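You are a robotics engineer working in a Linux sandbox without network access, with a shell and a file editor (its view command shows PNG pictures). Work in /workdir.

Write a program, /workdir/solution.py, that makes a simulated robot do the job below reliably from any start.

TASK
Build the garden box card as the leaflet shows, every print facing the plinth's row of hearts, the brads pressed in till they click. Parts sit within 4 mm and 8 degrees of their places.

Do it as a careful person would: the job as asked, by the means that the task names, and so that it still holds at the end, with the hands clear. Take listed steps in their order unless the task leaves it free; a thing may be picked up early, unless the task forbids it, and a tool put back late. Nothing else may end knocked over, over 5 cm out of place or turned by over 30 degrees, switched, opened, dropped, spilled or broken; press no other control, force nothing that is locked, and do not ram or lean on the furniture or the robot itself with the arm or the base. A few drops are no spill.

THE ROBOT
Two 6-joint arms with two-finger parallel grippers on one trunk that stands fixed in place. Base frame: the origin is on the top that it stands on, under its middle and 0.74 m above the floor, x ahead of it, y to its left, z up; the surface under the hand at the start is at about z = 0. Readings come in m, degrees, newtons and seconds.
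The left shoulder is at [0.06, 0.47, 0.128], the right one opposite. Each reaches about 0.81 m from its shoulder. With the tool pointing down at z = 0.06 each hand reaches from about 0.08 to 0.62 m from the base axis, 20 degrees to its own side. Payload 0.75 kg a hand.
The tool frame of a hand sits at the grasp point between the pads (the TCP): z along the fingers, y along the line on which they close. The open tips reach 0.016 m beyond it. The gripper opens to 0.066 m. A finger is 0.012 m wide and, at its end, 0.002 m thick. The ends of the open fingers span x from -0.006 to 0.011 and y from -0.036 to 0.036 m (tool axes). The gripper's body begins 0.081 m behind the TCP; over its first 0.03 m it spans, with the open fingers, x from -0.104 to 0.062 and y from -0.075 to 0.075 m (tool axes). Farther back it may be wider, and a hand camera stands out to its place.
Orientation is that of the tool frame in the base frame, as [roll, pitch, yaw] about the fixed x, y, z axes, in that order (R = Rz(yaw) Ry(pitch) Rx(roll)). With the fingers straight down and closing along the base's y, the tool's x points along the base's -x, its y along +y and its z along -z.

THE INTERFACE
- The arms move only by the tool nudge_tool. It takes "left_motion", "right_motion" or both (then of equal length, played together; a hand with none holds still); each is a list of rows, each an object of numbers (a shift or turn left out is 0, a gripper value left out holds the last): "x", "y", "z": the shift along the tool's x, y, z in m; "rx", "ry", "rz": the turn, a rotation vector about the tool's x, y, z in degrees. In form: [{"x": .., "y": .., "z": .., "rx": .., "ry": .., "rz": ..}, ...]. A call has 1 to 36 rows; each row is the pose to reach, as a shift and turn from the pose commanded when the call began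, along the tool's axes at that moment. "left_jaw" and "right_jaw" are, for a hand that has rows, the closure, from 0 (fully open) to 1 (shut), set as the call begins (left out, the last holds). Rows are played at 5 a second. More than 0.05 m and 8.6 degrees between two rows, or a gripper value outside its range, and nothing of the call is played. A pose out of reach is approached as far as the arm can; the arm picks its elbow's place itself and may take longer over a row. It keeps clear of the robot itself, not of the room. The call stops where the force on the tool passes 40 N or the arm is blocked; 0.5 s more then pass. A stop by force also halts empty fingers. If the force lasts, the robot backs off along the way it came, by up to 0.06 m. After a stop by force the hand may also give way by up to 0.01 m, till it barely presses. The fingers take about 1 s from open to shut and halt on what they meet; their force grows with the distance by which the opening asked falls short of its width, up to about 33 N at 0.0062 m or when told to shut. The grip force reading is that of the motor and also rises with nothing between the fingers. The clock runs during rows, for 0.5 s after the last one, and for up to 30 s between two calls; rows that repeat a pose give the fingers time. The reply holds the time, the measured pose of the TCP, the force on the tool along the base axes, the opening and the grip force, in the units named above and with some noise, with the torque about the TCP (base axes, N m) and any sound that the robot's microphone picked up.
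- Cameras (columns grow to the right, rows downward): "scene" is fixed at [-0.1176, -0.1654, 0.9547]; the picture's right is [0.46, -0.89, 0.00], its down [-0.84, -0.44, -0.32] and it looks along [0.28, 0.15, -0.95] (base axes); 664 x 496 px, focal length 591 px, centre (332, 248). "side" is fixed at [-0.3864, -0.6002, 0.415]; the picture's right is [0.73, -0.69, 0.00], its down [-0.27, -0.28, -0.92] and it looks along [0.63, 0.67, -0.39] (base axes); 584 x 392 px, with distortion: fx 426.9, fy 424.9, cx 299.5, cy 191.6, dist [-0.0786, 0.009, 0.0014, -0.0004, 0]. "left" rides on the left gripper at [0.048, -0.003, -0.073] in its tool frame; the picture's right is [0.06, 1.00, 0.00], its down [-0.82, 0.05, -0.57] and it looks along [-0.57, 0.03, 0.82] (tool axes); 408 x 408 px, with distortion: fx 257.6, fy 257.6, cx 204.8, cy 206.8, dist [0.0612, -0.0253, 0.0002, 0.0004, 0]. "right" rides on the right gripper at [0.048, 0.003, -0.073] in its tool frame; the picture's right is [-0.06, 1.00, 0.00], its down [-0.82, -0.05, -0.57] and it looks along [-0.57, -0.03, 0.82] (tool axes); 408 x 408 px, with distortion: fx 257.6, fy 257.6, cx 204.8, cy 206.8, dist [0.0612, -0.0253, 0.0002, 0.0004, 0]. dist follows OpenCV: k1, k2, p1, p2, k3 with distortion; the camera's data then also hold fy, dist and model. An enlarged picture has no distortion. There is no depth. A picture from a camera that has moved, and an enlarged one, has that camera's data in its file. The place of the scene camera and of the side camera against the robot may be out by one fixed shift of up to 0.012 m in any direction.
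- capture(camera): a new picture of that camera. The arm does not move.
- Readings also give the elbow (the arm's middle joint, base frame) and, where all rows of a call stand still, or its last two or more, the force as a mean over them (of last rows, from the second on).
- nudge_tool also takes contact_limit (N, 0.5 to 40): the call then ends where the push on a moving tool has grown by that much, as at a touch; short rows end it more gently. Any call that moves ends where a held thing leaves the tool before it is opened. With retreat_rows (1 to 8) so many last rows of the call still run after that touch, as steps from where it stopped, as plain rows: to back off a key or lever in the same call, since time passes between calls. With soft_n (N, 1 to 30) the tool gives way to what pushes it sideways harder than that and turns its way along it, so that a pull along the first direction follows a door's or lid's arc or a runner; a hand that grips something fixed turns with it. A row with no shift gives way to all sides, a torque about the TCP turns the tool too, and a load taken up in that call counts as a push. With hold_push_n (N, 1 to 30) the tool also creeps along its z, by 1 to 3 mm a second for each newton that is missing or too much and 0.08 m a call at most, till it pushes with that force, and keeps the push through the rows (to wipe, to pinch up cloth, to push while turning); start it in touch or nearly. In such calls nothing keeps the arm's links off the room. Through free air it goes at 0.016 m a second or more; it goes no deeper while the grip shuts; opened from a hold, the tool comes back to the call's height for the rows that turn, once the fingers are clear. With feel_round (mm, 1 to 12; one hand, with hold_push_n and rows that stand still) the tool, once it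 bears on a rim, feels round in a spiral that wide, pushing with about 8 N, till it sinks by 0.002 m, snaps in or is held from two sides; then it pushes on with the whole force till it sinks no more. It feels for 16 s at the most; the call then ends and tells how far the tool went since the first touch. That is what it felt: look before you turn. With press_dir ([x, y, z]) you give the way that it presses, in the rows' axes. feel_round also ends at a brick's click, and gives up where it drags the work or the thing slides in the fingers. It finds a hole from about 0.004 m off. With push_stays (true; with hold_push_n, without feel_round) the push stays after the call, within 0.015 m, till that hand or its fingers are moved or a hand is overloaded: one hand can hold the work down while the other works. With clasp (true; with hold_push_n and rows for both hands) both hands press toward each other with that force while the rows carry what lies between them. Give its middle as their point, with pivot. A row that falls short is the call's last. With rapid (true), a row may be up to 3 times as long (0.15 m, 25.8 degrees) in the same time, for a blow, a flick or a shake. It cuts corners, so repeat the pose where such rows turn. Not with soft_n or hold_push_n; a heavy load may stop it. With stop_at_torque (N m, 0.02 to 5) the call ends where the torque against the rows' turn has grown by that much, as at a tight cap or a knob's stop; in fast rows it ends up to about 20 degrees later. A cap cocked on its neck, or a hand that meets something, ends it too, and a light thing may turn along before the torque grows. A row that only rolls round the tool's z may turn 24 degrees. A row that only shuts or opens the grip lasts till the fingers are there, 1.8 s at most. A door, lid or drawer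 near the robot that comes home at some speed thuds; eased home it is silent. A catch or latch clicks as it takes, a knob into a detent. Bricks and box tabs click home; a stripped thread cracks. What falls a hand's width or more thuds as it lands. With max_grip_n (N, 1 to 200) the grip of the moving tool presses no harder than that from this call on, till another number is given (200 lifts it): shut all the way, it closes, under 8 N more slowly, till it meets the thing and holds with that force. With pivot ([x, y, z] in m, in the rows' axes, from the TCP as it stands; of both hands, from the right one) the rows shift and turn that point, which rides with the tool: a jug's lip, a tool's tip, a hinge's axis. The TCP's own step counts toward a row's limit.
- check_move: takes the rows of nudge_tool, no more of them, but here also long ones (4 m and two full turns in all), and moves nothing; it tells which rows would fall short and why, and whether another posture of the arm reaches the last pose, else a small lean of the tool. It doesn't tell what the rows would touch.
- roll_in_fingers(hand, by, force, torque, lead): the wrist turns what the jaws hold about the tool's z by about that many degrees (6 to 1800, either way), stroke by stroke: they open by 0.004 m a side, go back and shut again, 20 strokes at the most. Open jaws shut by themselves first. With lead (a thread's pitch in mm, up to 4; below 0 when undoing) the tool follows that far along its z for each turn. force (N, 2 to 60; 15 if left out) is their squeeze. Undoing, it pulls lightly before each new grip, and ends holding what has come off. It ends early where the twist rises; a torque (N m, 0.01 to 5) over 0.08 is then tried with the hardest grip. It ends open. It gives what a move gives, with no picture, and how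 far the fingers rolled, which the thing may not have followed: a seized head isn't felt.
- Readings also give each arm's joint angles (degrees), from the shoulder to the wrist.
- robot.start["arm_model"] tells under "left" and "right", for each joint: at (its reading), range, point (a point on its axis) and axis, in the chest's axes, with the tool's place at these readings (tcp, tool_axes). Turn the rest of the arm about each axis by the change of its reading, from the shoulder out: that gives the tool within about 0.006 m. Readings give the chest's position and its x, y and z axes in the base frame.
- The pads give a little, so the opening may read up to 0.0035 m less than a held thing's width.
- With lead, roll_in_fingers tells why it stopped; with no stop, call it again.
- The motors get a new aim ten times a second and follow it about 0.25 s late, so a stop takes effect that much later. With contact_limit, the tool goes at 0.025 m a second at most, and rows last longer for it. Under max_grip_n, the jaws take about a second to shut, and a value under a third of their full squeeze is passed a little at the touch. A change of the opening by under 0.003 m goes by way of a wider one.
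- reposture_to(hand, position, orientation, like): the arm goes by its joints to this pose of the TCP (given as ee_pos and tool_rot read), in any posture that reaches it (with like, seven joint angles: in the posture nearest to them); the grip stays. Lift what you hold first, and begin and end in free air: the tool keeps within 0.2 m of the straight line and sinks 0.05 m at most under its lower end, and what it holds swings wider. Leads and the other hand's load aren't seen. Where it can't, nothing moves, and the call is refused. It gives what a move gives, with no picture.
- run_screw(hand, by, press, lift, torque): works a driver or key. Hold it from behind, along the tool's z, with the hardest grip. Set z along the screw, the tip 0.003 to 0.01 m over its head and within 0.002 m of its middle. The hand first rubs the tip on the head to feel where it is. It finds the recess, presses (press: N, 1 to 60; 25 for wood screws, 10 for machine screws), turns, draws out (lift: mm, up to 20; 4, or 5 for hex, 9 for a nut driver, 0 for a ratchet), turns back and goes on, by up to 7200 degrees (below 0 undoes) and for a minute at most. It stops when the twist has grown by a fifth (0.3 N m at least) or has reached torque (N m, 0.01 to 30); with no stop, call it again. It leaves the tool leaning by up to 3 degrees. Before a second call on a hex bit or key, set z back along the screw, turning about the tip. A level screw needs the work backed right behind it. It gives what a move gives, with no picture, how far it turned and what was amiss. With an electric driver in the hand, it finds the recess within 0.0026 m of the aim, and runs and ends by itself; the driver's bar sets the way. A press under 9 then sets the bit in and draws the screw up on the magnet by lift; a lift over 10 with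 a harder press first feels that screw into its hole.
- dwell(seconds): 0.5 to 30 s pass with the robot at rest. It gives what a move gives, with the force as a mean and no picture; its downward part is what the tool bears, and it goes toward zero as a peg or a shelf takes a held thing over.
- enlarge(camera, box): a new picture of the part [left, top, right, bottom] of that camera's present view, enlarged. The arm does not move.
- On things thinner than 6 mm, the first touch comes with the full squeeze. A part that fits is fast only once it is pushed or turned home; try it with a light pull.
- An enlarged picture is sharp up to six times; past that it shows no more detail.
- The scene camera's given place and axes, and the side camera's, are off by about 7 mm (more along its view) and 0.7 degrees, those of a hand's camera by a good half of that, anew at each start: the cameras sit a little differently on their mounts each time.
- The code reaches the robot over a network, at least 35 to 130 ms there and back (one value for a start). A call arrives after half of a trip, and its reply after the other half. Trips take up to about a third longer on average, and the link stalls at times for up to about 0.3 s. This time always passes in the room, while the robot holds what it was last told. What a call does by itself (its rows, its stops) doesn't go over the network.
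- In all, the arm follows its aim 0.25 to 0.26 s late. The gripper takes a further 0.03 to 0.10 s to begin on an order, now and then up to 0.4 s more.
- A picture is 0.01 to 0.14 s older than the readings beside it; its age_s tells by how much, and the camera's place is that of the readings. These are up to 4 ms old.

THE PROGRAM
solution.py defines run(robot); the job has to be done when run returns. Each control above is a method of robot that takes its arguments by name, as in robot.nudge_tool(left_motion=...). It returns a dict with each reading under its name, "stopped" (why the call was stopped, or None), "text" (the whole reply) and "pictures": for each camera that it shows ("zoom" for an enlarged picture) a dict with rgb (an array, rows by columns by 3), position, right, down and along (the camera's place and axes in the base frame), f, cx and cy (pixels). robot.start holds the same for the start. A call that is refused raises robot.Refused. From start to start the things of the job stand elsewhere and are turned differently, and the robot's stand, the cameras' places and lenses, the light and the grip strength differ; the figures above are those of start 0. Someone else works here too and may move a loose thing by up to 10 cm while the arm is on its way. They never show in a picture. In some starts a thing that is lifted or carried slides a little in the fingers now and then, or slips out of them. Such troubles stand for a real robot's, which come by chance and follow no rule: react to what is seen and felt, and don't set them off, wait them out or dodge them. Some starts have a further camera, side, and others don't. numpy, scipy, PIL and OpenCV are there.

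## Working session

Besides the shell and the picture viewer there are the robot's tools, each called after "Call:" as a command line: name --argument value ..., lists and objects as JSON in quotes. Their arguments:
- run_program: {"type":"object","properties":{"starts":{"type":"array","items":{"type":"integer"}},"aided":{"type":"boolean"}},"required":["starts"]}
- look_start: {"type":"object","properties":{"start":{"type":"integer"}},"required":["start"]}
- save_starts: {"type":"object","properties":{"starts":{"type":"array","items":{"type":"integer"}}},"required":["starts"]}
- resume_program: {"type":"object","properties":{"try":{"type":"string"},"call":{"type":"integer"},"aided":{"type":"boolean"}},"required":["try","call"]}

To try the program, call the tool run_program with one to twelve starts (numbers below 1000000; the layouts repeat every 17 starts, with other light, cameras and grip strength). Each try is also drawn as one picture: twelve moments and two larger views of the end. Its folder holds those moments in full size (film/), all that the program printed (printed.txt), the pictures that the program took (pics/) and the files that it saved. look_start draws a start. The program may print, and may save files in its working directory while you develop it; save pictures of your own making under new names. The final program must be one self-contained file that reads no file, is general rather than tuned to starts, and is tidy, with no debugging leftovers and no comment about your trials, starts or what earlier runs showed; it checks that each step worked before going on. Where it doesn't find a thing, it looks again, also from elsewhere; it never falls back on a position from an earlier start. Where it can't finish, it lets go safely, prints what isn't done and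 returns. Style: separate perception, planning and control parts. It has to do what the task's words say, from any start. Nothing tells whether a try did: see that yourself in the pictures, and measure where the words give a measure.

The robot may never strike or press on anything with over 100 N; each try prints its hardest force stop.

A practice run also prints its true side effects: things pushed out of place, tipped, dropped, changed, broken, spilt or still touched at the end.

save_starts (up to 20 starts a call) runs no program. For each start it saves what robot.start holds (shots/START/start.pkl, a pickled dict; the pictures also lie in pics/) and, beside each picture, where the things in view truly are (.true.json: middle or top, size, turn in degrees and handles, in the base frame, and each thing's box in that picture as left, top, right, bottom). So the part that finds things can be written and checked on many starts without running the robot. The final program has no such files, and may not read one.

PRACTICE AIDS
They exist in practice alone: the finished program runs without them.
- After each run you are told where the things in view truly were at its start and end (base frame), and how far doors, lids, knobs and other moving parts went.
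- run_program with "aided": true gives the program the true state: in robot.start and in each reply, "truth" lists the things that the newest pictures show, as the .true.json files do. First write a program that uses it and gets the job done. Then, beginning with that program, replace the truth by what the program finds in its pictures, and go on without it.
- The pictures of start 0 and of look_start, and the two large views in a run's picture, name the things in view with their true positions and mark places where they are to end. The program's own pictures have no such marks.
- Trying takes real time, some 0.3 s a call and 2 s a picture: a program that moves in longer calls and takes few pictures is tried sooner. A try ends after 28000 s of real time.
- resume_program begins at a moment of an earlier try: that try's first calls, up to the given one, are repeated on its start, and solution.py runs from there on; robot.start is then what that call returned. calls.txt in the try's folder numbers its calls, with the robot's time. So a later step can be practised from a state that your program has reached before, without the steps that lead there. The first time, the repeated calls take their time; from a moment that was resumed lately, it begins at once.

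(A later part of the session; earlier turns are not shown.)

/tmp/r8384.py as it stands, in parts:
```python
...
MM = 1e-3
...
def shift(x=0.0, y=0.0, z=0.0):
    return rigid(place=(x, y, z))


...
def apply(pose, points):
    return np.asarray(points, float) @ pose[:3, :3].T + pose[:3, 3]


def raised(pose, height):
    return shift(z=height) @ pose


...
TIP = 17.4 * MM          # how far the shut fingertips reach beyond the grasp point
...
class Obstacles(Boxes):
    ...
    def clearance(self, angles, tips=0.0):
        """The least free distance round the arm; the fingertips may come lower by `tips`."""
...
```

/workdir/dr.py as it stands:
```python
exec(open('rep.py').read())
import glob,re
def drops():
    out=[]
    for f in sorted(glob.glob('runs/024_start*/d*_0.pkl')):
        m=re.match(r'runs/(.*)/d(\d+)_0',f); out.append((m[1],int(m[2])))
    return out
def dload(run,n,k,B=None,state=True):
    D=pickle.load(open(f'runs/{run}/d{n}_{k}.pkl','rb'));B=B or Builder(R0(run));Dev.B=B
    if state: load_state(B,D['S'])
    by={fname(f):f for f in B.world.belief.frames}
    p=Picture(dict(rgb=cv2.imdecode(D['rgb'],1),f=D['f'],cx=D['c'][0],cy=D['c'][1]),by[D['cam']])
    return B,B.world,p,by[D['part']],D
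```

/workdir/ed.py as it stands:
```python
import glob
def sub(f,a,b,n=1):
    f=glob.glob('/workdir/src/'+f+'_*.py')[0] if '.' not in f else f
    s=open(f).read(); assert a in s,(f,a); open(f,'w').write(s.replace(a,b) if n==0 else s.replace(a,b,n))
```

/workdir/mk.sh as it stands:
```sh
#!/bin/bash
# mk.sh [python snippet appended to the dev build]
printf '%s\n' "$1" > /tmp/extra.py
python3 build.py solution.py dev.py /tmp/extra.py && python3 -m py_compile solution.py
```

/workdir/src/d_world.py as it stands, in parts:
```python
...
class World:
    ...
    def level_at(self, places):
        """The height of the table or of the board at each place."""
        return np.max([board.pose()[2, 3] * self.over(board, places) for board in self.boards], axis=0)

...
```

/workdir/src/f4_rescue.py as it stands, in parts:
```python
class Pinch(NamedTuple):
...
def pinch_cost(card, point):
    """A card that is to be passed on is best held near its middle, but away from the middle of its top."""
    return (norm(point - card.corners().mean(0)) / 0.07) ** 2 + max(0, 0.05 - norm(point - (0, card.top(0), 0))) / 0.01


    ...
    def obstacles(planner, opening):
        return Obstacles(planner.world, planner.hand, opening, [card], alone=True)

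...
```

```bash
cd /workdir && cat > /tmp/e9.py <<'EOF'
from ed import sub
sub('f4','''        if len(widths) > 2 and sorted(widths)[-2] + 0.8 * MM > np.ptp(span) < 56 * MM:
''','''        contacts = sum(width > np.ptp(span) - 0.8 * MM for width in widths)
        if contacts > 1 and 5 * MM < np.ptp(span) < 56 * MM:
''')
sub('f4','''yield 1 + pinch_cost(card, np.r_[middle, 0]) + abs''','''yield 3 - contacts / 2.5 + pinch_cost(card, np.r_[middle, 0]) + abs''')
sub('f4','''        postures = planner.postures([tool, tool @ shift(z=-0.03), raised(tool, 0.04)]) if tool[2, 2] < -0.5 else []
        tips = 6 * MM if pinch.width > 2 * MM else 2 * MM
        room = min((obstacles(planner, pinch.opening).clearance(angles, tips) for angles in postures), default=0) / MM
''','''        tips = apply(tool, (3 * MM, 0, TIP))
        if tool[2, 2] > -0.5 or tips[2] < planner.world.level_at(tips) - 2.5 * MM:
            return np.inf
        postures = planner.postures([tool, tool @ shift(z=-0.03), raised(tool, 0.04)])
        sink = 6 * MM if pinch.width > 2 * MM else 2 * MM
        room = min((obstacles(planner, pinch.opening).clearance(angles, sink) for angles in postures), default=0) / MM
''')
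EOF
PYTHONPATH=. python3 /tmp/e9.py; python3 fs.py 6 8 | sed 's/  */ /g; s/\[\] .*//; s/-0\. /0 /g'
./mk.sh "$(cat drill3.txt)
P_DROP={'card':.5,'sky':0,'left wall':0,'right wall':0}; LAST='banner'"
```

```text
 6 fallen cloud [243.5 -136.7 1.4] up [-1. 0.02 0. ] normal [0 0.02 -1. ] 
 6 pinch right [0.0 19.0 2.0] z[0 0. 1.] y[-1. 0 -0.] [7.0] False 2.9s
 6 handover to left [0.0 80.0 0.0] z[ 0. -1. -0.] y[ 0. 0. -1.] True [ 53. 12. 84. 45. 70. 109.] 0.7s
 8 fallen red flower [193.1 -96.1 2.5] up [ 0.91 -0.41 0.06] normal [-0.09 -0.05 0.99] 
 8 pinch right [0.0 -13.0 -2.0] z[ 0. 0 -1.] y[ 1. 0 0.] [12.0] False 1.2s
 8 handover to left [0.0 31.0 0.0] z[ 0. -1. -0.] y[ 0. 0. -1.] True [ 60. -2. 113. 78. 28. 97.] 0.6s
```

Call:
run_program --starts '[27,31,22,18]' --aided true

```text
start 27: the program ran to its end; ended at 1104 s after 588 calls; force stops 0; side effects: none; picture: runs/025_start27/film.png
truly, at the start (base frame, m): slotted plinth middle [0.218, -0.014, 0.009], turned 103.0 degrees; sky panel middle [0.155, 0.271, 0.065], turned -89.0 degrees; tree cut-out middle [0.254, -0.255, 0.057], turned -90.0 degrees; cloud cut-out middle [0.254, -0.325, 0.058], turned -90.0 degrees; sun cut-out middle [0.254, -0.185, 0.062], turned -90.0 degrees; hill strip middle [0.115, 0.271, 0.038], turned -89.0 degrees; pink flower cut-out middle [0.2, -0.281, 0.041], turned -90.0 degrees; orange flower cut-out middle [0.2, -0.333, 0.044], turned -90.0 degrees; butterfly cut-out middle [0.2, -0.229, 0.047], turned -90.0 degrees; red flower cut-out middle [0.2, -0.177, 0.039], turned -90.0 degrees; meadow strip middle [0.073, 0.27, 0.028], turned -89.0 degrees; hello banner middle [0.031, 0.269, 0.022], turned -89.0 degrees; dotted side wall middle [0.199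, 0.272, 0.071], turned -89.0 degrees; dotted side wall middle [0.241, 0.273, 0.071], turned -89.0 degrees; roof strip middle [0.114, -0.255, 0.03], turned -90.0 degrees; pink brad middle [0.122, -0.111, 0.009], turned 26.0 degrees
truly, at the end (base frame, m): slotted plinth middle [0.192, 0.057, 0.009], turned -90.0 degrees; sky panel middle [0.249, 0.057, 0.063], turned -90.0 degrees; tree cut-out middle [0.223, 0.101, 0.055], turned -90.0 degrees; cloud cut-out middle [0.225, 0.057, 0.056], turned -91.0 degrees; sun cut-out middle [0.224, 0.013, 0.06], turned -91.0 degrees; hill strip middle [0.093, 0.242, 0.036], turned -89.0 degrees; pink flower cut-out middle [0.181, 0.108, 0.039], turned -90.0 degrees; orange flower cut-out middle [0.181, 0.074, 0.042], turned -91.0 degrees; butterfly cut-out middle [0.18, 0.04, 0.045], turned -91.0 degrees; red flower cut-out middle [0.18, 0.006, 0.037], turned -91.0 degrees; meadow strip middle [0.072, 0.27, 0.028], turned -89.0 degrees; hello banner middle [0.136, 0.057, 0.02], turned -90.0 degrees; dotted side wall middle [0.199, 0.272, 0.071], turned -89.0 degrees; dotted side wall middle [0.241, 0.273, 0.071], turned -89.0 degrees; roof strip middle [0.114, -0.255, 0.03], turned -90.0 degrees; pink brad middle [0.122, -0.111, 0.009], turned 26.0 degrees
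recovered cloud
NOT recovered hill the hill lies where it cannot be taken
FAILED meadow no grip on the meadow suits both its place and its seat
recovered banner
end 588 1104 1392

start 31: the program ran to its end; ended at 1566 s after 769 calls; force stops 0; side effects: none; picture: runs/025_start31/film.png
truly, at the start (base frame, m): slotted plinth middle [0.22, 0.065, 0.009], turned 14.0 degrees; sky panel middle [0.152, 0.264, 0.065], turned -88.0 degrees; tree cut-out middle [0.254, -0.255, 0.057], turned -90.0 degrees; cloud cut-out middle [0.254, -0.325, 0.058], turned -90.0 degrees; sun cut-out middle [0.254, -0.185, 0.062], turned -90.0 degrees; hill strip middle [0.111, 0.262, 0.038], turned -88.0 degrees; pink flower cut-out middle [0.2, -0.281, 0.041], turned -90.0 degrees; orange flower cut-out middle [0.2, -0.333, 0.044], turned -90.0 degrees; butterfly cut-out middle [0.2, -0.229, 0.047], turned -90.0 degrees; red flower cut-out middle [0.2, -0.177, 0.039], turned -90.0 degrees; meadow strip middle [0.07, 0.26, 0.028], turned -88.0 degrees; hello banner middle [0.028, 0.258, 0.022], turned -88.0 degrees; dotted side wall middle [0.195, 0.265, 0.071], turned -88.0 degrees; dotted side wall middle [0.237, 0.267, 0.071], turned -88.0 degrees; roof strip middle [0.114, -0.255, 0.03], turned -90.0 degrees; pink brad middle [0.295, -0.349, 0.009], turned 140.0 degrees
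truly, at the end (base frame, m): slotted plinth middle [0.191, 0.06, 0.009], turned -89.0 degrees; sky panel middle [0.246, 0.061, 0.063], turned -89.0 degrees; tree cut-out middle [0.223, 0.104, 0.055], turned -89.0 degrees; cloud cut-out middle [0.224, 0.06, 0.056], turned -89.0 degrees; sun cut-out middle [0.225, 0.016, 0.06], turned -89.0 degrees; hill strip middle [0.202, 0.06, 0.036], turned -88.0 degrees; pink flower cut-out middle [0.27, -0.09, 0.001], turned -90.0 degrees; orange flower cut-out middle [0.179, 0.077, 0.042], turned -89.0 degrees; butterfly cut-out middle [0.18, 0.043, 0.045], turned -89.0 degrees; red flower cut-out middle [0.161, -0.126, 0.001], turned -90.0 degrees; meadow strip middle [0.158, 0.059, 0.026], turned -89.0 degrees; hello banner middle [0.136, 0.058, 0.02], turned -88.0 degrees; dotted side wall middle [0.195, 0.265, 0.071], turned -88.0 degrees; dotted side wall middle [0.237, 0.267, 0.071], turned -88.0 degrees; roof strip middle [0.114, -0.255, 0.03], turned -90.0 degrees; pink brad middle [0.295, -0.349, 0.009], turned 140.0 degrees
recovered hill
NOT recovered pink flower the pink flower is not where it was
recovered orange flower
NOT recovered red flower the red flower is not where it was
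recovered meadow
recovered banner
end 769 1566 2070

start 22: the program ran to its end; ended at 1302 s after 709 calls; force stops 0; side effects: none; picture: runs/025_start22/film.png
truly, at the start (base frame, m): slotted plinth middle [0.149, 0.048, 0.009], turned -74.0 degrees; sky panel middle [0.17, 0.265, 0.065], turned -90.0 degrees; tree cut-out middle [0.244, -0.263, 0.057], turned -89.0 degrees; cloud cut-out middle [0.245, -0.333, 0.058], turned -89.0 degrees; sun cut-out middle [0.243, -0.193, 0.062], turned -89.0 degrees; hill strip middle [0.129, 0.265, 0.038], turned -90.0 degrees; pink flower cut-out middle [0.191, -0.29, 0.041], turned -89.0 degrees; orange flower cut-out middle [0.192, -0.342, 0.044], turned -89.0 degrees; butterfly cut-out middle [0.19, -0.238, 0.047], turned -89.0 degrees; red flower cut-out middle [0.189, -0.186, 0.039], turned -89.0 degrees; meadow strip middle [0.087, 0.265, 0.028], turned -90.0 degrees; hello banner middle [0.045, 0.265, 0.022], turned -90.0 degrees; dotted side wall middle [0.213, 0.265, 0.071], turned -90.0 degrees; dotted side wall middle [0.255, 0.265, 0.071], turned -90.0 degrees; roof strip middle [0.104, -0.265, 0.03], turned -89.0 degrees; pink brad middle [0.298, -0.195, 0.009], turned -168.0 degrees
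truly, at the end (base frame, m): slotted plinth middle [0.183, 0.061, 0.009], turned -91.0 degrees; sky panel middle [0.24, 0.061, 0.063], turned -91.0 degrees; tree cut-out middle [0.22, 0.113, 0.059], turned -90.0 degrees; cloud cut-out middle [0.202, -0.044, 0.013], turned -16.0 degrees; sun cut-out middle [0.216, 0.016, 0.06], turned -91.0 degrees; hill strip middle [0.182, 0.211, 0.021], turned -90.0 degrees; pink flower cut-out middle [0.191, 0.088, 0.019], turned -102.0 degrees; orange flower cut-out middle [0.174, 0.075, 0.043], turned -91.0 degrees; butterfly cut-out middle [0.172, 0.044, 0.045], turned -91.0 degrees; red flower cut-out middle [0.171, 0.01, 0.037], turned -90.0 degrees; meadow strip middle [0.15, 0.062, 0.026], turned -91.0 degrees; hello banner middle [0.128, 0.062, 0.02], turned -90.0 degrees; dotted side wall middle [0.213, 0.265, 0.071], turned -90.0 degrees; dotted side wall middle [0.255, 0.265, 0.071], turned -90.0 degrees; roof strip middle [0.104, -0.265, 0.03], turned -89.0 degrees; pink brad middle [0.298, -0.195, 0.009], turned -168.0 degrees
NOT recovered cloud the cloud is not where it was
NOT recovered hill the hill lies where it cannot be taken
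NOT recovered pink flower the pink flower is not where it was
recovered meadow
end 709 1302 1734

start 18: the program ran to its end; ended at 1906 s after 1017 calls; force stops 0; side effects: none; picture: runs/025_start18/film.png
truly, at the start (base frame, m): slotted plinth middle [0.2, 0.042, 0.009], turned 38.0 degrees; sky panel middle [0.159, 0.256, 0.065], turned -86.0 degrees; tree cut-out middle [0.248, -0.257, 0.057], turned -87.0 degrees; cloud cut-out middle [0.251, -0.326, 0.058], turned -87.0 degrees; sun cut-out middle [0.245, -0.187, 0.062], turned -87.0 degrees; hill strip middle [0.118, 0.253, 0.038], turned -86.0 degrees; pink flower cut-out middle [0.195, -0.285, 0.041], turned -87.0 degrees; orange flower cut-out middle [0.198, -0.337, 0.044], turned -87.0 degrees; butterfly cut-out middle [0.193, -0.233, 0.047], turned -87.0 degrees; red flower cut-out middle [0.19, -0.181, 0.039], turned -87.0 degrees; meadow strip middle [0.076, 0.25, 0.028], turned -86.0 degrees; hello banner middle [0.034, 0.247, 0.022], turned -86.0 degrees; dotted side wall middle [0.202, 0.259, 0.071], turned -86.0 degrees; dotted side wall middle [0.244, 0.262, 0.071], turned -86.0 degrees; roof strip middle [0.108, -0.263, 0.03], turned -87.0 degrees; pink brad middle [0.25, -0.413, 0.009], turned -30.0 degrees
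truly, at the end (base frame, m): slotted plinth middle [0.185, 0.055, 0.009], turned -91.0 degrees; sky panel middle [0.242, 0.054, 0.063], turned -91.0 degrees; tree cut-out middle [0.221, 0.098, 0.055], turned -91.0 degrees; cloud cut-out middle [0.218, 0.054, 0.056], turned -91.0 degrees; sun cut-out middle [0.234, -0.045, 0.015], turned -170.0 degrees; hill strip middle [0.195, 0.054, 0.036], turned -91.0 degrees; pink flower cut-out middle [0.175, 0.106, 0.039], turned -91.0 degrees; orange flower cut-out middle [0.155, 0.052, 0.019], turned -108.0 degrees; butterfly cut-out middle [0.18, -0.001, 0.02], turned -172.0 degrees; red flower cut-out middle [0.173, 0.004, 0.037], turned -91.0 degrees; meadow strip middle [0.201, 0.0, 0.039], turned -102.0 degrees; hello banner middle [0.034, 0.248, 0.031], turned -86.0 degrees; dotted side wall middle [0.202, 0.259, 0.071], turned -86.0 degrees; dotted side wall middle [0.244, 0.262, 0.071], turned -86.0 degrees; roof strip middle [0.108, -0.263, 0.03], turned -87.0 degrees; pink brad middle [0.25, -0.413, 0.009], turned -30.0 degrees
recovered hill
NOT recovered orange flower the left arm stopped: stopped in row 1 (left hand): the held thing left the tool; the commanded pose is now the measured one
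NOT recovered butterfly the butterfly cannot be found
recovered red flower
NOT recovered meadow the meadow does not go into its slot
FAILED banner the banner does not go into its slot
end 1017 1906 2620
```

```bash
cd /workdir && ls && wc -l src/* && ls runs | tail -20
```

```text
__pycache__
an.py
arm1.py
body.py
body_probe1.py
build.py
dev.py
dr.py
dr.sh
drill1.txt
drill2.txt
drill3.txt
e1.py
e2.py
ed.py
fit0.py
fs.py
ins.py
ins2.py
kin.py
lg.py
lg.sh
lib0.py
mk.sh
mk1.sh
mock.py
off.py
pics
plot.py
rep.py
roofs.py
runs
sheet.py
shots
slips.py
solution.py
src
src_013
start0
t1.py
t10.py
t11.py
t12.py
t13.py
t14.py
t15.py
t16.py
t17.py
t18.py
t19.py
t2.py
t20.py
t21.py
t22.py
t23.py
t24.py
t25.py
t26.py
t3.py
t30.py
t31.py
t32.py
t33.py
t34.py
t4.py
t5.py
t6.py
t7.py
t8.py
t9.py
tile.py
truth.py
u.py
v
   117 src/a_geometry.py
   290 src/b_models.py
   316 src/c_perception.py
    82 src/d2_brads.py
    85 src/d3_fallen.py
   249 src/d_world.py
    62 src/e_kin.py
   136 src/f2_grips.py
   136 src/f3_brads.py
   114 src/f4_rescue.py
   249 src/f_plan.py
   211 src/g_control.py
   682 src/h_job.py
  2729 total
023_start19
023_start22
023_start23
023_start25
023_start37
023_start7
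024_start13
024_start18
024_start21
024_start22
024_start26
024_start27
024_start29
024_start31
024_start33
024_start7
025_start18
025_start22
025_start27
025_start31
```

```bash
cd /workdir && cat src/h_job.py
```

```text
# ======================================================================================
# The job
# ======================================================================================


class Lost(Trouble):
    """A thing is not where it was believed to be."""

    def __init__(self, thing):
        super().__init__("the " + thing.name + " is not where it was")
        self.thing = thing


def corners_of(*things):
    return np.vstack([apply(thing.pose(), thing.shape.corners()) for thing in things])


class Lookout:
    """Takes the pictures that keep the world up to date, and looks for what is missing."""

    BENCH = [(0.1, -0.08), (0.28, -0.27), (0.08, 0.1), (0.02, -0.26), (0.26, 0.05), (0.22, 0.28), (0.02, 0.26)]

    def __init__(self, robot, world, arms):
        self.robot, self.world, self.arms = robot, world, arms

    def park(self):
        for arm in self.arms.values():
            arm.park()

    def free_arms(self, place):
        arms = [arm for arm in self.arms.values() if not self.world.load(arm.hand.tool)]
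        return sorted(arms, key=lambda arm: -arm.hand.sign * (place[1] - 0.03))

    def wide_pictures(self, points, margin):
        """Pictures of a region: from the fixed cameras, then from the hands, from ever new sides."""
        place = points.mean(0)
        self.park()
        for camera in self.world.fixed_cameras.values():
            yield photograph(self.robot, self.world, camera, points, margin)
        for arm, azimuth in itertools.product(self.free_arms(place), (180, 130, 80)):
            for _ in arm.visit(place, azimuth * DEG * arm.hand.sign, 68 * DEG, 0.28, count=1):
                yield arm.photograph()
            arm.park()

    def bench_pictures(self):
        """Pictures that together show the whole bench."""
        self.park()
        for camera in self.world.fixed_cameras.values():
            yield photograph(self.robot, self.world, camera)
        for azimuth, place in itertools.product((100, 170), in_space(self.BENCH)):
            arm = self.free_arms(place)[0]
            arm.other.park()
            for _ in arm.visit(place, azimuth * DEG * arm.hand.sign, 72 * DEG, 0.27, count=1):
                yield arm.photograph()

    def find(self, thing, span, sigma):
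        """Looks for a board that may have been moved, and turned by up to `span` degrees."""
        self.world.belief.loosen(thing, sigma)
        for picture in self.wide_pictures(corners_of(thing), 2 * sigma[0]):
            if self.world.search(picture, thing, np.arange(-span, span + 1, 8) * DEG):
                return
        raise Trouble("the " + thing.name + " cannot be found")

    def see(self, arm, thing, held=None, points=None):
        """Measures a thing with its load, and a part held near it, with one picture of a hand's camera.

        Tells whether the held part was seen.
        """
        world = self.world
        if points is None:
            points = corners_of(*world.with_load(thing), *[held] * bool(held))
        picture = arm.photograph(points, 8 * MM)
        if not world.track(picture, thing):
            raise Lost(thing)
        seen = held and world.track(picture, held)
        if thing is world.plinth:
            world.track_sway(picture)
        return seen

    def glance(self, arm, thing, held):
        """Adds what the hand's own camera shows of a thing beyond the part that it holds."""
        picture = arm.photograph(corners_of(*self.world.with_load(thing), held), 8 * MM)
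        if self.world.track(picture, thing, (0,)):
            self.world.track(picture, held, (0,))
            if thing is self.world.plinth:
                self.world.track_sway(picture)

    def see_from(self, arm, thing, azimuth, elevation, distance):
        for _ in arm.visit(corners_of(*self.world.with_load(thing)).mean(0), azimuth, elevation, distance, count=2):
            try:
                return self.see(arm, thing)
            except Lost:
                continue
        raise Lost(thing)

    def see_boards_near(self, arm, place):
        for board in self.world.boards:
            if self.world.over(board, place, 35 * MM):
                self.world.track(arm.photograph(), board, (1,))

    def examine(self, part, pose):
        """Checks the pose of a fallen part from two sides, and finds out which of its faces is which."""
        world, middle = self.world, apply(pose, part.shape.corners().mean(0))
        for arm in self.free_arms(middle):
            arm.other.park()
            toward = unit((arm.hand.kinematics.points[1] - middle) * (1, 1, 0))
            x, y, _ = pose[:3, 2] * np.sign(pose[:3, 2] @ (toward + UP)) + 0.3 * toward
            world.attach(part, None, pose, spread(2, 3))
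            confirmed, face_known = 0, False
            for turned in np.radians([0, 60, -60, 150]):
                for _ in arm.visit(middle, np.arctan2(y, x) + turned, 50 * DEG, 0.19, count=1):
                    self.see_boards_near(arm, middle)
                    picture = arm.photograph(corners_of(part), 15 * MM)
                    if world.confirm(picture, [part], 0.72):
                        facing = part.pose()[:3, 2] @ unit(picture.camera.pose()[:3, 3] - middle)
                        if not face_known and abs(facing) > 0.4:
                            face_known = True
                            if (facing > 0) != (part is world.roof or shows_print(world, picture, part)):
                                world.turn_over(part)
                        elif confirmed and face_known:
                            return True
                        confirmed += 1
        world.lose(part)
        return False

    def find_fallen(self, part):
        """Looks for a card or the roof round its last known place, from ever more sides."""
        world, search = self.world, FallenSearch(self.world, part)
        world.lose(part)
        for picture in self.wide_pictures(search.place + block((-0.13, 0.13), (-0.13, 0.13), [0.01]), 0):
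            for board in world.boards:
                world.track(picture, board, (0,))
            search.add(picture)
            if len(search.views) > len(world.fixed_cameras) + 1 and self.examine(part, search.best()):
                return world.lay_flat(part)
        raise Trouble("the " + part.name + " cannot be found")

    def inspect(self, brad, spot):
        """Looks closely at a spot from two sides; if a brad lies there, measures how it rests."""
        world, scores = self.world, []
        for arm in self.free_arms(spot):
            arm.other.park()
            toward = arm.hand.kinematics.points[1] - spot
            for turned in np.radians([-45, 45, -135, 135]):
                for _ in arm.visit(spot, np.arctan2(toward[1], toward[0]) + turned, 52 * DEG, 0.16, count=1):
                    self.see_boards_near(arm, spot)
                    sighting = sight_brad(world, arm.photograph(spot[None], 32 * MM), spot)
                    scores += [sighting.scores] if sighting else []
                    if sighting and len(scores) > 1 and world.adopt_brad(brad, sighting, np.mean(scores, axis=0)):
                        return True
        return False

    def find_brad(self, brad):
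        world, tried = self.world, []
        pictures = self.bench_pictures()
        while True:
            while world.spots:
                spot = world.spots.pop(0)
                if all(norm(spot - other) > 15 * MM for other in tried):
                    tried.append(spot)
                    if self.inspect(brad, spot):
                        return
            picture = next(pictures, None)
            if picture is None:
                raise Trouble("a brad cannot be found")
            world.note_spots(brad_spots(world, picture))

    def see_fingertips(self, arm):
        hand = arm.hand
        hand.fingertips.shape = fingertips_shape(hand.gap)
        picture = arm.photograph(apply(hand.pose(), hand.fingertips.shape.rows[:, :3]), 8 * MM)
        return self.world.confirm(picture, [hand.fingertips], hidden=False)

    def calibrate(self, arm):
        """Learns where the camera sits from the fingertips, and the joints' errors from the plinth."""
        world, sign, known = self.world, arm.hand.sign, 0
        for azimuth, elevation in ((110, 52), (180, 72), (40, 72)):
            for _ in arm.visit(world.plinth.pose()[:3, 3], azimuth * DEG * sign, elevation * DEG, 0.21, count=1):
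                known += known < 2 and bool(self.see_fingertips(arm))
                self.see(arm, world.plinth)
        for _ in arm.visit(np.array([0.12, 0.03 + 0.04 * sign, 0]), 130 * DEG * sign, 75 * DEG, 0.25, count=1):
            world.note_spots(brad_spots(world, arm.photograph()))
        arm.park()

    def survey(self):
        world = self.world
        self.find(world.plinth, 180, spread((20, 20, 0), 0))
        for thing in (*world.racks.values(), world.easel):
            self.find(thing, 8, spread((15, 15, 0), 0))
        world.note_spots(brad_spots(world, next(self.bench_pictures())))


class Watch:
    """The free hand's view of a part that the other hand brings to the plinth."""

    def __init__(self, lookout, arm, part, goals, *view):
        self.lookout, self.arm, self.part, self.post = lookout, arm.other, part, None
        self.posts = self.arm.visit(*view, [arm.plan.solve(pose, leeway=Planner.LEEWAY) for pose in goals])
        self.move_on()
        self.look()

    def move_on(self):
        if not next(self.posts, False):
            raise Trouble("the " + self.part.name + " cannot be seen from any side")
        self.post = self.arm.hand.angles

    def resume(self):
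        """Returns to the post after making way for the other arm."""
        try:
            if abs(self.post - self.arm.hand.angles).max() > 4 * DEG:
                self.arm.travel(self.post)
        except Unreachable:
            self.move_on()

    def look(self):
        self.resume()
        self.lookout.see(self.arm, self.lookout.world.plinth)

    def measure(self, thing, points=None):
        """Measures the held part against a thing, from another post if it does not show from this one."""
        self.resume()
        while not self.lookout.see(self.arm, thing, self.part, points):
            if self.arm.other.hand.empty:
                raise Lost(self.part)
            self.move_on()


class Builder:
    """The steps of the leaflet."""

    SEARCH = np.array([(0, 0), (0, 0), (0, 0.7), (0, -0.7), (0.8, 0), (-0.8, 0), (0, 0), (0, 1.4), (0, -1.4), (0, 0)]) * MM

    def __init__(self, robot):
        self.world = World(robot.start)
        left, right = (Arm(robot, self.world, side) for side in ("left", "right"))
        left.other, right.other = right, left
        self.arms = {"left": left, "right": right}
        self.lookout = Lookout(robot, self.world, self.arms)
        self.plans = {}
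        self.missed = []         # tool poses at which the fingers did not get what they reached for
        self.origins = {}        # for each arm, the tool pose at which it took its last part

    # ---- what all steps share

    def insist(self, step, *arguments):
        """Repeats a step after looking for what it has lost."""
        for _ in range(6):
            try:
                return step(*arguments)
            except Interrupted as stop:
                self.back_off(stop.arm, stop.slipped)
            except Lost as lost:
                self.look_for(lost.thing)
        return step(*arguments)

    def look_for(self, thing):
        world, hand = self.world, self.world.holder(thing)
        if hand and hand.empty:
            self.back_off(self.arms[hand.side], True)
        elif hand:
            world.allow_move(thing, 4)
        elif thing in world.boards:
            self.lookout.find(thing, 24, World.MOVED * 1.4)
        elif thing.parent:
            self.look_for(thing.parent)
        else:
            world.lose(thing)

    def back_off(self, arm, slipped):
        if slipped or arm.hand.empty:
            for part in self.world.load(arm.hand.tool):
                self.world.lose(part)
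        arm.withdraw(20 * MM)

    def close_on(self, arm, goal, width):
        """Moves the open fingers round a thing and shuts them; tells whether they have got it."""
        with suppress(Interrupted):
            arm.move([goal], 4 * MM)
            arm.settle(goal, (1.2, 0.6, 1.2), axes=goal[:3, :3], tries=4)
            arm.set_gap(0)
        return abs(arm.hand.gap - width + 0.6 * MM) < 1 * MM + 0.06 * width

    def grasp(self, arm, part, grip, opening, width, way_back=UP):
        """Goes to a part against the direction `way_back`, with close looks at it on the way, and pinches it."""
        world = self.world
        bearer = part.parent if part.parent in world.boards else part

        def before(distance):
            return shift(*way_back * distance) @ part.pose() @ grip

        arm.approach(before(0.03), opening, 0)
        self.lookout.see(arm, bearer)
        arm.move([before(19 * MM)])
        if bearer is part:
            self.lookout.see(arm, part)
        arm.settle(before(17 * MM), (2, 1, 2), axes=before(0)[:3, :3])
        if not self.close_on(arm, before(0), width):
            self.missed.append(before(0))
            arm.set_gap(opening)
            arm.move([before(0.03)], 4 * MM, touching=True)
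            world.touched(bearer)
            raise Lost(bearer)
        self.origins[arm] = arm.hand.pose()
        world.pinched(part, arm.hand, grip)
        world.belief.loosen(bearer, World.SLID * (bearer is not part))

    def offset(self, part, home, point=(0, 0, 0)):
        """How far a point of a part is from its place, as a twist in the axes of the part's home on the plinth."""
        return pose_twist(inv(self.world.plinth.pose() @ home @ shift(*point)) @ part.pose() @ shift(*point))

    # ---- the plinth

    def face_plinth(self):
        """Slides the plinth to the work place, with its hearts toward the robot."""
        world, arm = self.world, self.arms["left"]
        plinth = world.plinth
        for _ in range(6):
            error = pose_twist(inv(WORK_PLACE) @ plinth.pose())
            if norm(error[:2]) < 8 * MM and abs(error[5]) < 4 * DEG:
                return
            self.make_room()
            arm.other.park()
            grip, poses = plinth_grip(arm.plan, plinth_slide(world))
            arm.approach(plinth.pose() @ grip, 42 * MM, 0.06)
            self.lookout.see(arm, plinth)
            arm.move([raised(plinth.pose() @ grip, 9 * MM)], 8 * MM)
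            self.lookout.see(arm, plinth)
            arm.settle(raised(plinth.pose() @ grip, 5 * MM), (1.5, 0.45, 1), axes=plinth.pose()[:3, :3])
            arm.sink(plinth.pose() @ grip, 0.5 * MM)
            if abs(arm.set_gap(0) - 39 * MM) < 4 * MM:
                self.drag_plinth(arm, poses)
            if arm.hand.gap > 35 * MM:
                self.lever_out(arm)
            else:
                arm.withdraw(15 * MM)
                world.belief.loosen(plinth, World.SLID * 4)
< truncated lines 337-380 >
...card):
        arm = self.arms["left" if card.name in RACK_SEATS["left"] else "right"]
        self.lookout.see_from(arm, card.parent, 170 * DEG * arm.hand.sign, 58 * DEG, 0.25)
        self.plans[card] = card_plan(arm.plan, card)
        self.grasp(arm, card, self.plans[card].grip, CardPlan.OPEN, 2 * MM)
        arm.withdraw(18 * MM)

    def pinch_card(self, arm, card, pinch):
        self.grasp(arm, card, pinch.grip, pinch.opening, pinch.width, -(card.pose() @ pinch.grip)[:3, 2])
        self.plans[card] = pinch.plan

    def pick_up(self, card):
        """Finds a card that has slipped out of the fingers and lifts it, unless it has fallen into its slot."""
        world, home = self.world, PLINTH_SEATS[card.name]
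        self.lookout.find_fallen(card)
        if self.is_home(card, home):
            return world.attach(card, world.plinth, home, World.STANDING)
        side, pinch = fallen_pinch([arm.plan for arm in self.arms.values()], card, self.missed)
        arm = self.arms[side]
        arm.other.park()
        self.pinch_card(arm, card, pinch)
        arm.withdraw(30 * MM)
        world.track(arm.photograph(corners_of(card)), card)

    def hand_over(self, giver, card):
        """Passes a card that cannot be seated from its present grip to the other hand."""
        taker = giver.other
        taker.park()
        meeting = HandOver(giver.plan, taker.plan, card)
        giver.travel(meeting.posture)
        self.world.track(giver.photograph(corners_of(card)), card)
        self.pinch_card(taker, card, meeting.pinch)
        giver.set_gap(giver.hand.gap + 10 * MM)
        giver.move([giver.hand.pose() @ shift(z=-0.04)], 5 * MM)
        giver.park()

    def tab_offset(self, card):
        """How far the lower edge of a card's tab is along, above and across the bottom of its slot."""
        return self.offset(card, self.plans[card].seat, (0, -TAB_DEPTH, 0))[:3]

    def card_goal(self, card, height, along=0.0, across=0.0):
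        plan = self.plans[card]
        return self.world.plinth.pose() @ over_seat(plan.seat @ shift(along, 0, across), height, plan.lean) @ inv(card.value)

    def try_slot(self, arm, card, watch, aside):
        """Lines the tab up above its slot and pushes it down; returns where the tab is then seen.

        The hand bends under the push, so nothing else is learnt from that picture.
        """
        world, plinth, plan, half = self.world, self.world.plinth, self.plans[card], (card.shape.tab / 2 - 2) * MM
        arm.move([self.card_goal(card, TAB_DEPTH + 8 * MM)], 8 * MM)
        watch.measure(plinth)
        self.lookout.glance(arm, plinth, card)
        tab = apply(card.value, [(-half, -TAB_DEPTH, 0), (half, -TAB_DEPTH, 0)])
        arm.move([self.card_goal(card, TAB_DEPTH + 3 * MM, *aside)], 3 * MM, hold=0)
        arm.settle(self.card_goal(card, TAB_DEPTH + 2 * MM, *aside), (0.7, 1.2, 0.5), tab,
                   (plinth.pose() @ plan.seat)[:3, :3], tries=6)
        arm.push(self.card_goal(card, max(plan.early - 1 * MM, 6 * MM), *aside))
        if plan.early < 6 * MM and self.tab_offset(card)[1] < 10.5 * MM:
            arm.push(self.card_goal(card, plan.early or -1 * MM, *aside))
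        world.touched(plinth, card)
        before = world.belief.snapshot()
        watch.measure(plinth)
        offset = self.tab_offset(card)
        world.belief.restore(before)
        return offset

    def seat_card(self, arm, card):
        world, plinth, plan = self.world, self.world.plinth, self.plans[card]
        outward = 0.02 * (np.sign(plan.seat[:2, 3] @ plan.seat[:2, 2]) if card.name in WALLS else 1)
        entry = self.card_goal(card, TAB_DEPTH, 0, outward)
        watch = Watch(self.lookout, arm, card, [self.card_goal(card, 0), arm.plan.clear_above(entry, arm.hand.gap, 0.02)],
                      apply(plinth.pose(), plan.seat[:3, 3] / 2 + 0.02 * UP),
                      heading(plinth.pose()) - (90 - 48 * arm.hand.sign) * DEG, 38 * DEG, 0.3)
        arm.approach(self.card_goal(card, TAB_DEPTH, 0, outward), None, 0.02)
        for aside in self.SEARCH:
            along, height, across = self.try_slot(arm, card, watch, aside)
            if height < max(8 * MM, plan.early + 2.5 * MM) and max(abs(along), abs(across)) < 3 * MM:
                break
            arm.move([raised(arm.hand.pose(), TAB_DEPTH + 4 * MM - height)], 3 * MM, touching=True, hold=0)
        else:
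            raise Trouble("the " + card.name + " does not go into its slot")
        drop = max(height, 0) / 2
        arm.set_gap(CardPlan.RELEASED)
        world.attach(card, plinth, PLINTH_SEATS[card.name] @ shift(y=drop), World.STANDING + spread((0, drop / MM, 0), (0, 0, 1)))
        arm.withdraw(18 * MM)
        watch.look()

    def is_home(self, part, home, distance=2.5 * MM, angle=5 * DEG):
        offset = abs(self.offset(part, home))
        return not self.world.holder(part) and offset[:3].max() < distance and offset[3:].max() < angle

    def build_card(self, card):
        for _ in range(8):
            hand = self.world.holder(card)
            if not hand:
                self.take_card(card) if card.parent else self.pick_up(card)
            elif self.plans[card]:
                self.seat_card(self.arms[hand.side], card)
            else:
                self.hand_over(self.arms[hand.side], card)
            if self.is_home(card, PLINTH_SEATS[card.name]):
                return
        raise Trouble("the " + card.name + " does not sit right")

    # ---- the roof

    def roof_heights(self):
        """How high the roof's two ends are above their places."""
        return apply(inv(self.world.plinth.pose() @ ROOF_ON_WALLS) @ self.world.roof.pose(), ROOF_SLOTS)[:, 2]

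    def watch_roof(self, arm, grip):
        home = self.world.plinth.pose() @ ROOF_ON_WALLS
        return Watch(self.lookout, arm, self.world.roof, [home @ grip, raised(home @ grip, 0.04)], home[:3, 3] - 0.02 * UP,
                     heading(home) - (90 - 25 * arm.hand.sign) * DEG, 35 * DEG, 0.24)

    def thread_roof(self, arm, watch):
        """Lowers the roof over the walls' tabs. If the walls lean differently, the one that leans more comes first."""
        world, roof = self.world, self.world.roof
        for aside in np.tile([0, 0, 0, 0.6, -0.6, 0, 1.2, -1.2], 3) * MM:
            threaded, leans = self.roof_heights() < 6.5 * MM, (wall_tabs(world) - ROOF_SLOTS)[:, 0]
            if threaded.all():
                return
            end = np.argmax(abs(leans) - threaded)
            other_height = 4 if threaded.any() else 12 if np.ptp(leans) < 0.7 * MM else 21

            def goal():
                return over_walls(world, end, 12 * MM, other_height * MM, aside) @ inv(roof.value)

            arm.move([goal()], 3 * MM, touching=True)
            watch.measure(world.plinth, corners_of(roof))
            arm.settle(goal(), (0.35, 1.0, 1.8), apply(roof.value, ROOF_SLOTS[end:end + 1]), roof.pose()[:3, :3])
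            arm.dip(self.roof_heights()[end] - (4.5 if threaded.any() else 3) * MM)
            world.touched(roof)
            watch.measure(world.plinth, corners_of(roof))
        raise Trouble("the roof does not go over the walls' tabs")

    def rest_roof(self, arm, watch):
        """Sets the walls upright by the roof, and lets go of it."""
        world, roof = self.world, self.world.roof
        home = world.plinth.pose() @ ROOF_ON_WALLS
        arm.settle(raised(home, 1.5 * MM) @ inv(roof.value), (0.5, 1.0, 1.2), apply(roof.value, ROOF_SLOTS), home[:3, :3])
        arm.move([raised(home, -0.5 * MM) @ inv(roof.value)], 1 * MM, touching=True)
        arm.set_gap(62 * MM)
        world.attach(roof, world.plinth, ROOF_ON_WALLS, spread((2, 1, 1), (0.5, 0.5, 0.5)))
        arm.withdraw(12 * MM)
        watch.look()

    def build_roof(self):
        world, arm, roof = self.world, self.arms["right"], self.world.roof
        for _ in range(4):
            if self.is_home(roof, ROOF_ON_WALLS):
                return
            if not world.holder(roof):
                on_walls = roof.parent is world.plinth
                if on_walls:
                    arm.other.park()
                if roof.parent:
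                    self.lookout.see_from(arm, roof.parent, -170 * DEG, 58 * DEG, 0.25)
                else:
                    self.lookout.find_fallen(roof)
                swing, grip = roof_grip(arm.plan)
                world.attach(roof, roof.parent, roof.value @ turn(z=swing), world.play(roof))
                self.grasp(arm, roof, grip, MAX_GAP, 52 * MM)
                if not on_walls:
                    arm.withdraw(12 * MM)
            watch = self.watch_roof(arm, inv(roof.value))
            if norm(self.offset(roof, ROOF_ON_WALLS)[:3]) > 0.015:
                arm.approach(over_walls(world, 0, 13 * MM, 13 * MM) @ inv(roof.value), None, 0.012)
                self.lookout.glance(arm, world.plinth, roof)
            watch.measure(world.plinth)
            self.thread_roof(arm, watch)
            self.rest_roof(arm, watch)
        raise Trouble("the roof does not sit right")

    # ---- the brads

    def take_brad(self, brad, holes):
        """Lifts a brad, and sets it down again unless it can go into a hole from this grip."""
        world = self.world
        plan = self.plans[brad] = BradPlan([arm.plan for arm in self.arms.values()], brad, holes, self.missed)
        arm = self.arms[plan.side]
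        arm.other.park()
        brad.attach(None, plan.source, world.play(brad) + spread(0.3, 1))
        self.grasp(arm, brad, plan.grip, BradPlan.OPEN, 18 * MM)
        arm.withdraw(12 * MM)
        if plan.seat is None:
            goal = plan.rest @ inv(brad.value)
            arm.approach(goal, None, 0.015)
            arm.settle(raised(goal, 3 * MM), (2, 2, 1))
            arm.move([goal], 1 * MM, touching=True)
            arm.set_gap(BradPlan.OPEN, rows=6)
            world.attach(brad, None, plan.rest, spread(1, 1))
            world.lose(brad)
            arm.withdraw(20 * MM)

    def seat_brad(self, arm, brad):
        world, roof, seat_pose = self.world, self.world.roof, self.plans[brad].seat

        def goal(height):
            return raised(roof.pose() @ seat_pose, height) @ inv(brad.value)

        hole, clicks = apply(roof.pose(), seat_pose[:3, 3]), world.clicks
        watch = Watch(self.lookout, arm, brad, [goal(0), goal(0.04)], hole, -130 * DEG * arm.hand.sign, 24 * DEG, 0.2)
        around = hole + block((-0.025, 0.025), (-0.025, 0.025), (0, 0.02))
        arm.approach(goal(PIN), None, 0.015)
        self.lookout.glance(arm, roof, brad)
        for _ in range(6):
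            arm.move([goal(PIN + 5 * MM)], 3 * MM, touching=True)
            watch.measure(roof, around)
            arm.settle(goal(PIN + 3 * MM), (0.5, 0.5, 1.5), apply(brad.value, [-PIN * UP]))
            arm.move([goal(2 * MM)], 1.5 * MM, touching=True)
            world.touched(roof, brad)
            self.lookout.see(watch.arm, roof, brad, around)
            if apply(inv(roof.pose()) @ brad.pose(), -PIN * UP)[2] < -2.5 * MM:
                break
        else:
            raise Trouble("a brad does not go into its hole")
        for depth in (0, 1.5, 3, 5, 8, 12, 18):
            if world.clicks == clicks:
                arm.move([goal(-depth * MM)], 1.5 * MM, touching=True, hold=2)
        if world.clicks == clicks:
            raise Trouble("a brad does not click")
        world.attach(brad, roof, seat_pose, spread((0.4, 0.4, 0.5), (2, 2, 0)))
        watch.look()
        axes = world.plinth.pose()[:3, :3]
        upright = shift(*-axes[:, 0] * self.offset(roof, ROOF_ON_WALLS)[0]) @ arm.hand.pose()
        arm.settle(upright, (0.9, 2, 2), axes=axes, tries=4)
        arm.set_gap(BradPlan.RELEASED)
        arm.withdraw(14 * MM)
        watch.look()

    def build_brad(self, brad):
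        world = self.world
        holes = [x for x in BRAD_HOLES if all(abs(other.value[0, 3] - x) > 0.01 for other in world.load(world.roof))]
        for _ in range(5):
            if brad.parent is world.roof:
                return self.build_roof()
            if not world.holder(brad):
                self.lookout.find_brad(brad)
                self.take_brad(brad, holes)
            if world.holder(brad):
                self.seat_brad(self.arms[self.plans[brad].side], brad)
        raise Trouble("a brad cannot be brought into its hole")

    # ---- the end

    def check_all(self):
        """Looks at the finished card from both sides, and measures every part afresh."""
        world, plinth = self.world, self.world.plinth
        homes = {card: PLINTH_SEATS[name] for name, card in world.cards.items()} | {world.roof: ROOF_ON_WALLS}
        for part in homes:
            world.belief.loosen(part, spread(0.6, 0.4))
        for arm in self.arms.values():
            arm.other.park()
            self.lookout.see_from(arm, plinth, heading(plinth.pose()) - (90 + 50 * arm.hand.sign) * DEG, 35 * DEG, 0.27)
        amiss = [part.name for part, home in homes.items() if not self.is_home(part, home, 3.5 * MM, 7 * DEG)]
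        if amiss:
            raise Trouble("out of place: " + ", ".join(amiss))

    def let_go(self):
        """Puts back whatever the hands hold, and takes them away."""
        for arm in self.arms.values():
            for part in self.world.load(arm.hand.tool):
                with suppress(Exception):
                    arm.withdraw(18 * MM)
                    arm.approach(self.origins[arm], None, 0.02)
                    arm.move([self.origins[arm]], 1.5 * MM, touching=True)
                part.parent = None
            with suppress(Exception):
                arm.set_gap(min(arm.hand.gap + 8 * MM, MAX_GAP))
                arm.withdraw(20 * MM)
        for arm in self.arms.values():
            with suppress(Exception):
                arm.park()

    def steps(self):
        world = self.world
        yield "finding the things", self.lookout.survey
        for arm in self.arms.values():
            yield "calibrating the " + arm.side + " arm", lambda arm=arm: self.insist(self.lookout.calibrate, arm)
        yield "turning the plinth", lambda: self.insist(self.face_plinth)
        for name in PLINTH_SEATS:
            yield name, lambda name=name: self.insist(self.build_card, world.cards[name])
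        yield "roof", lambda: self.insist(self.build_roof)
        for brad in world.brads:
            yield brad.name, lambda brad=brad: self.insist(self.build_brad, brad)
        yield "checking the card", lambda: self.insist(self.check_all)
        yield "clearing the hands", self.lookout.park


def run(robot):
    builder = Builder(robot)
    steps = list(builder.steps())
    for index, (name, step) in enumerate(steps):
        try:
            step()
        except Exception as trouble:
            builder.let_go()
            print("Stopped:", trouble)
            print("Not done:", ", ".join(name for name, _ in steps[index:-1]))
            return
    print("The box card is built.")
```

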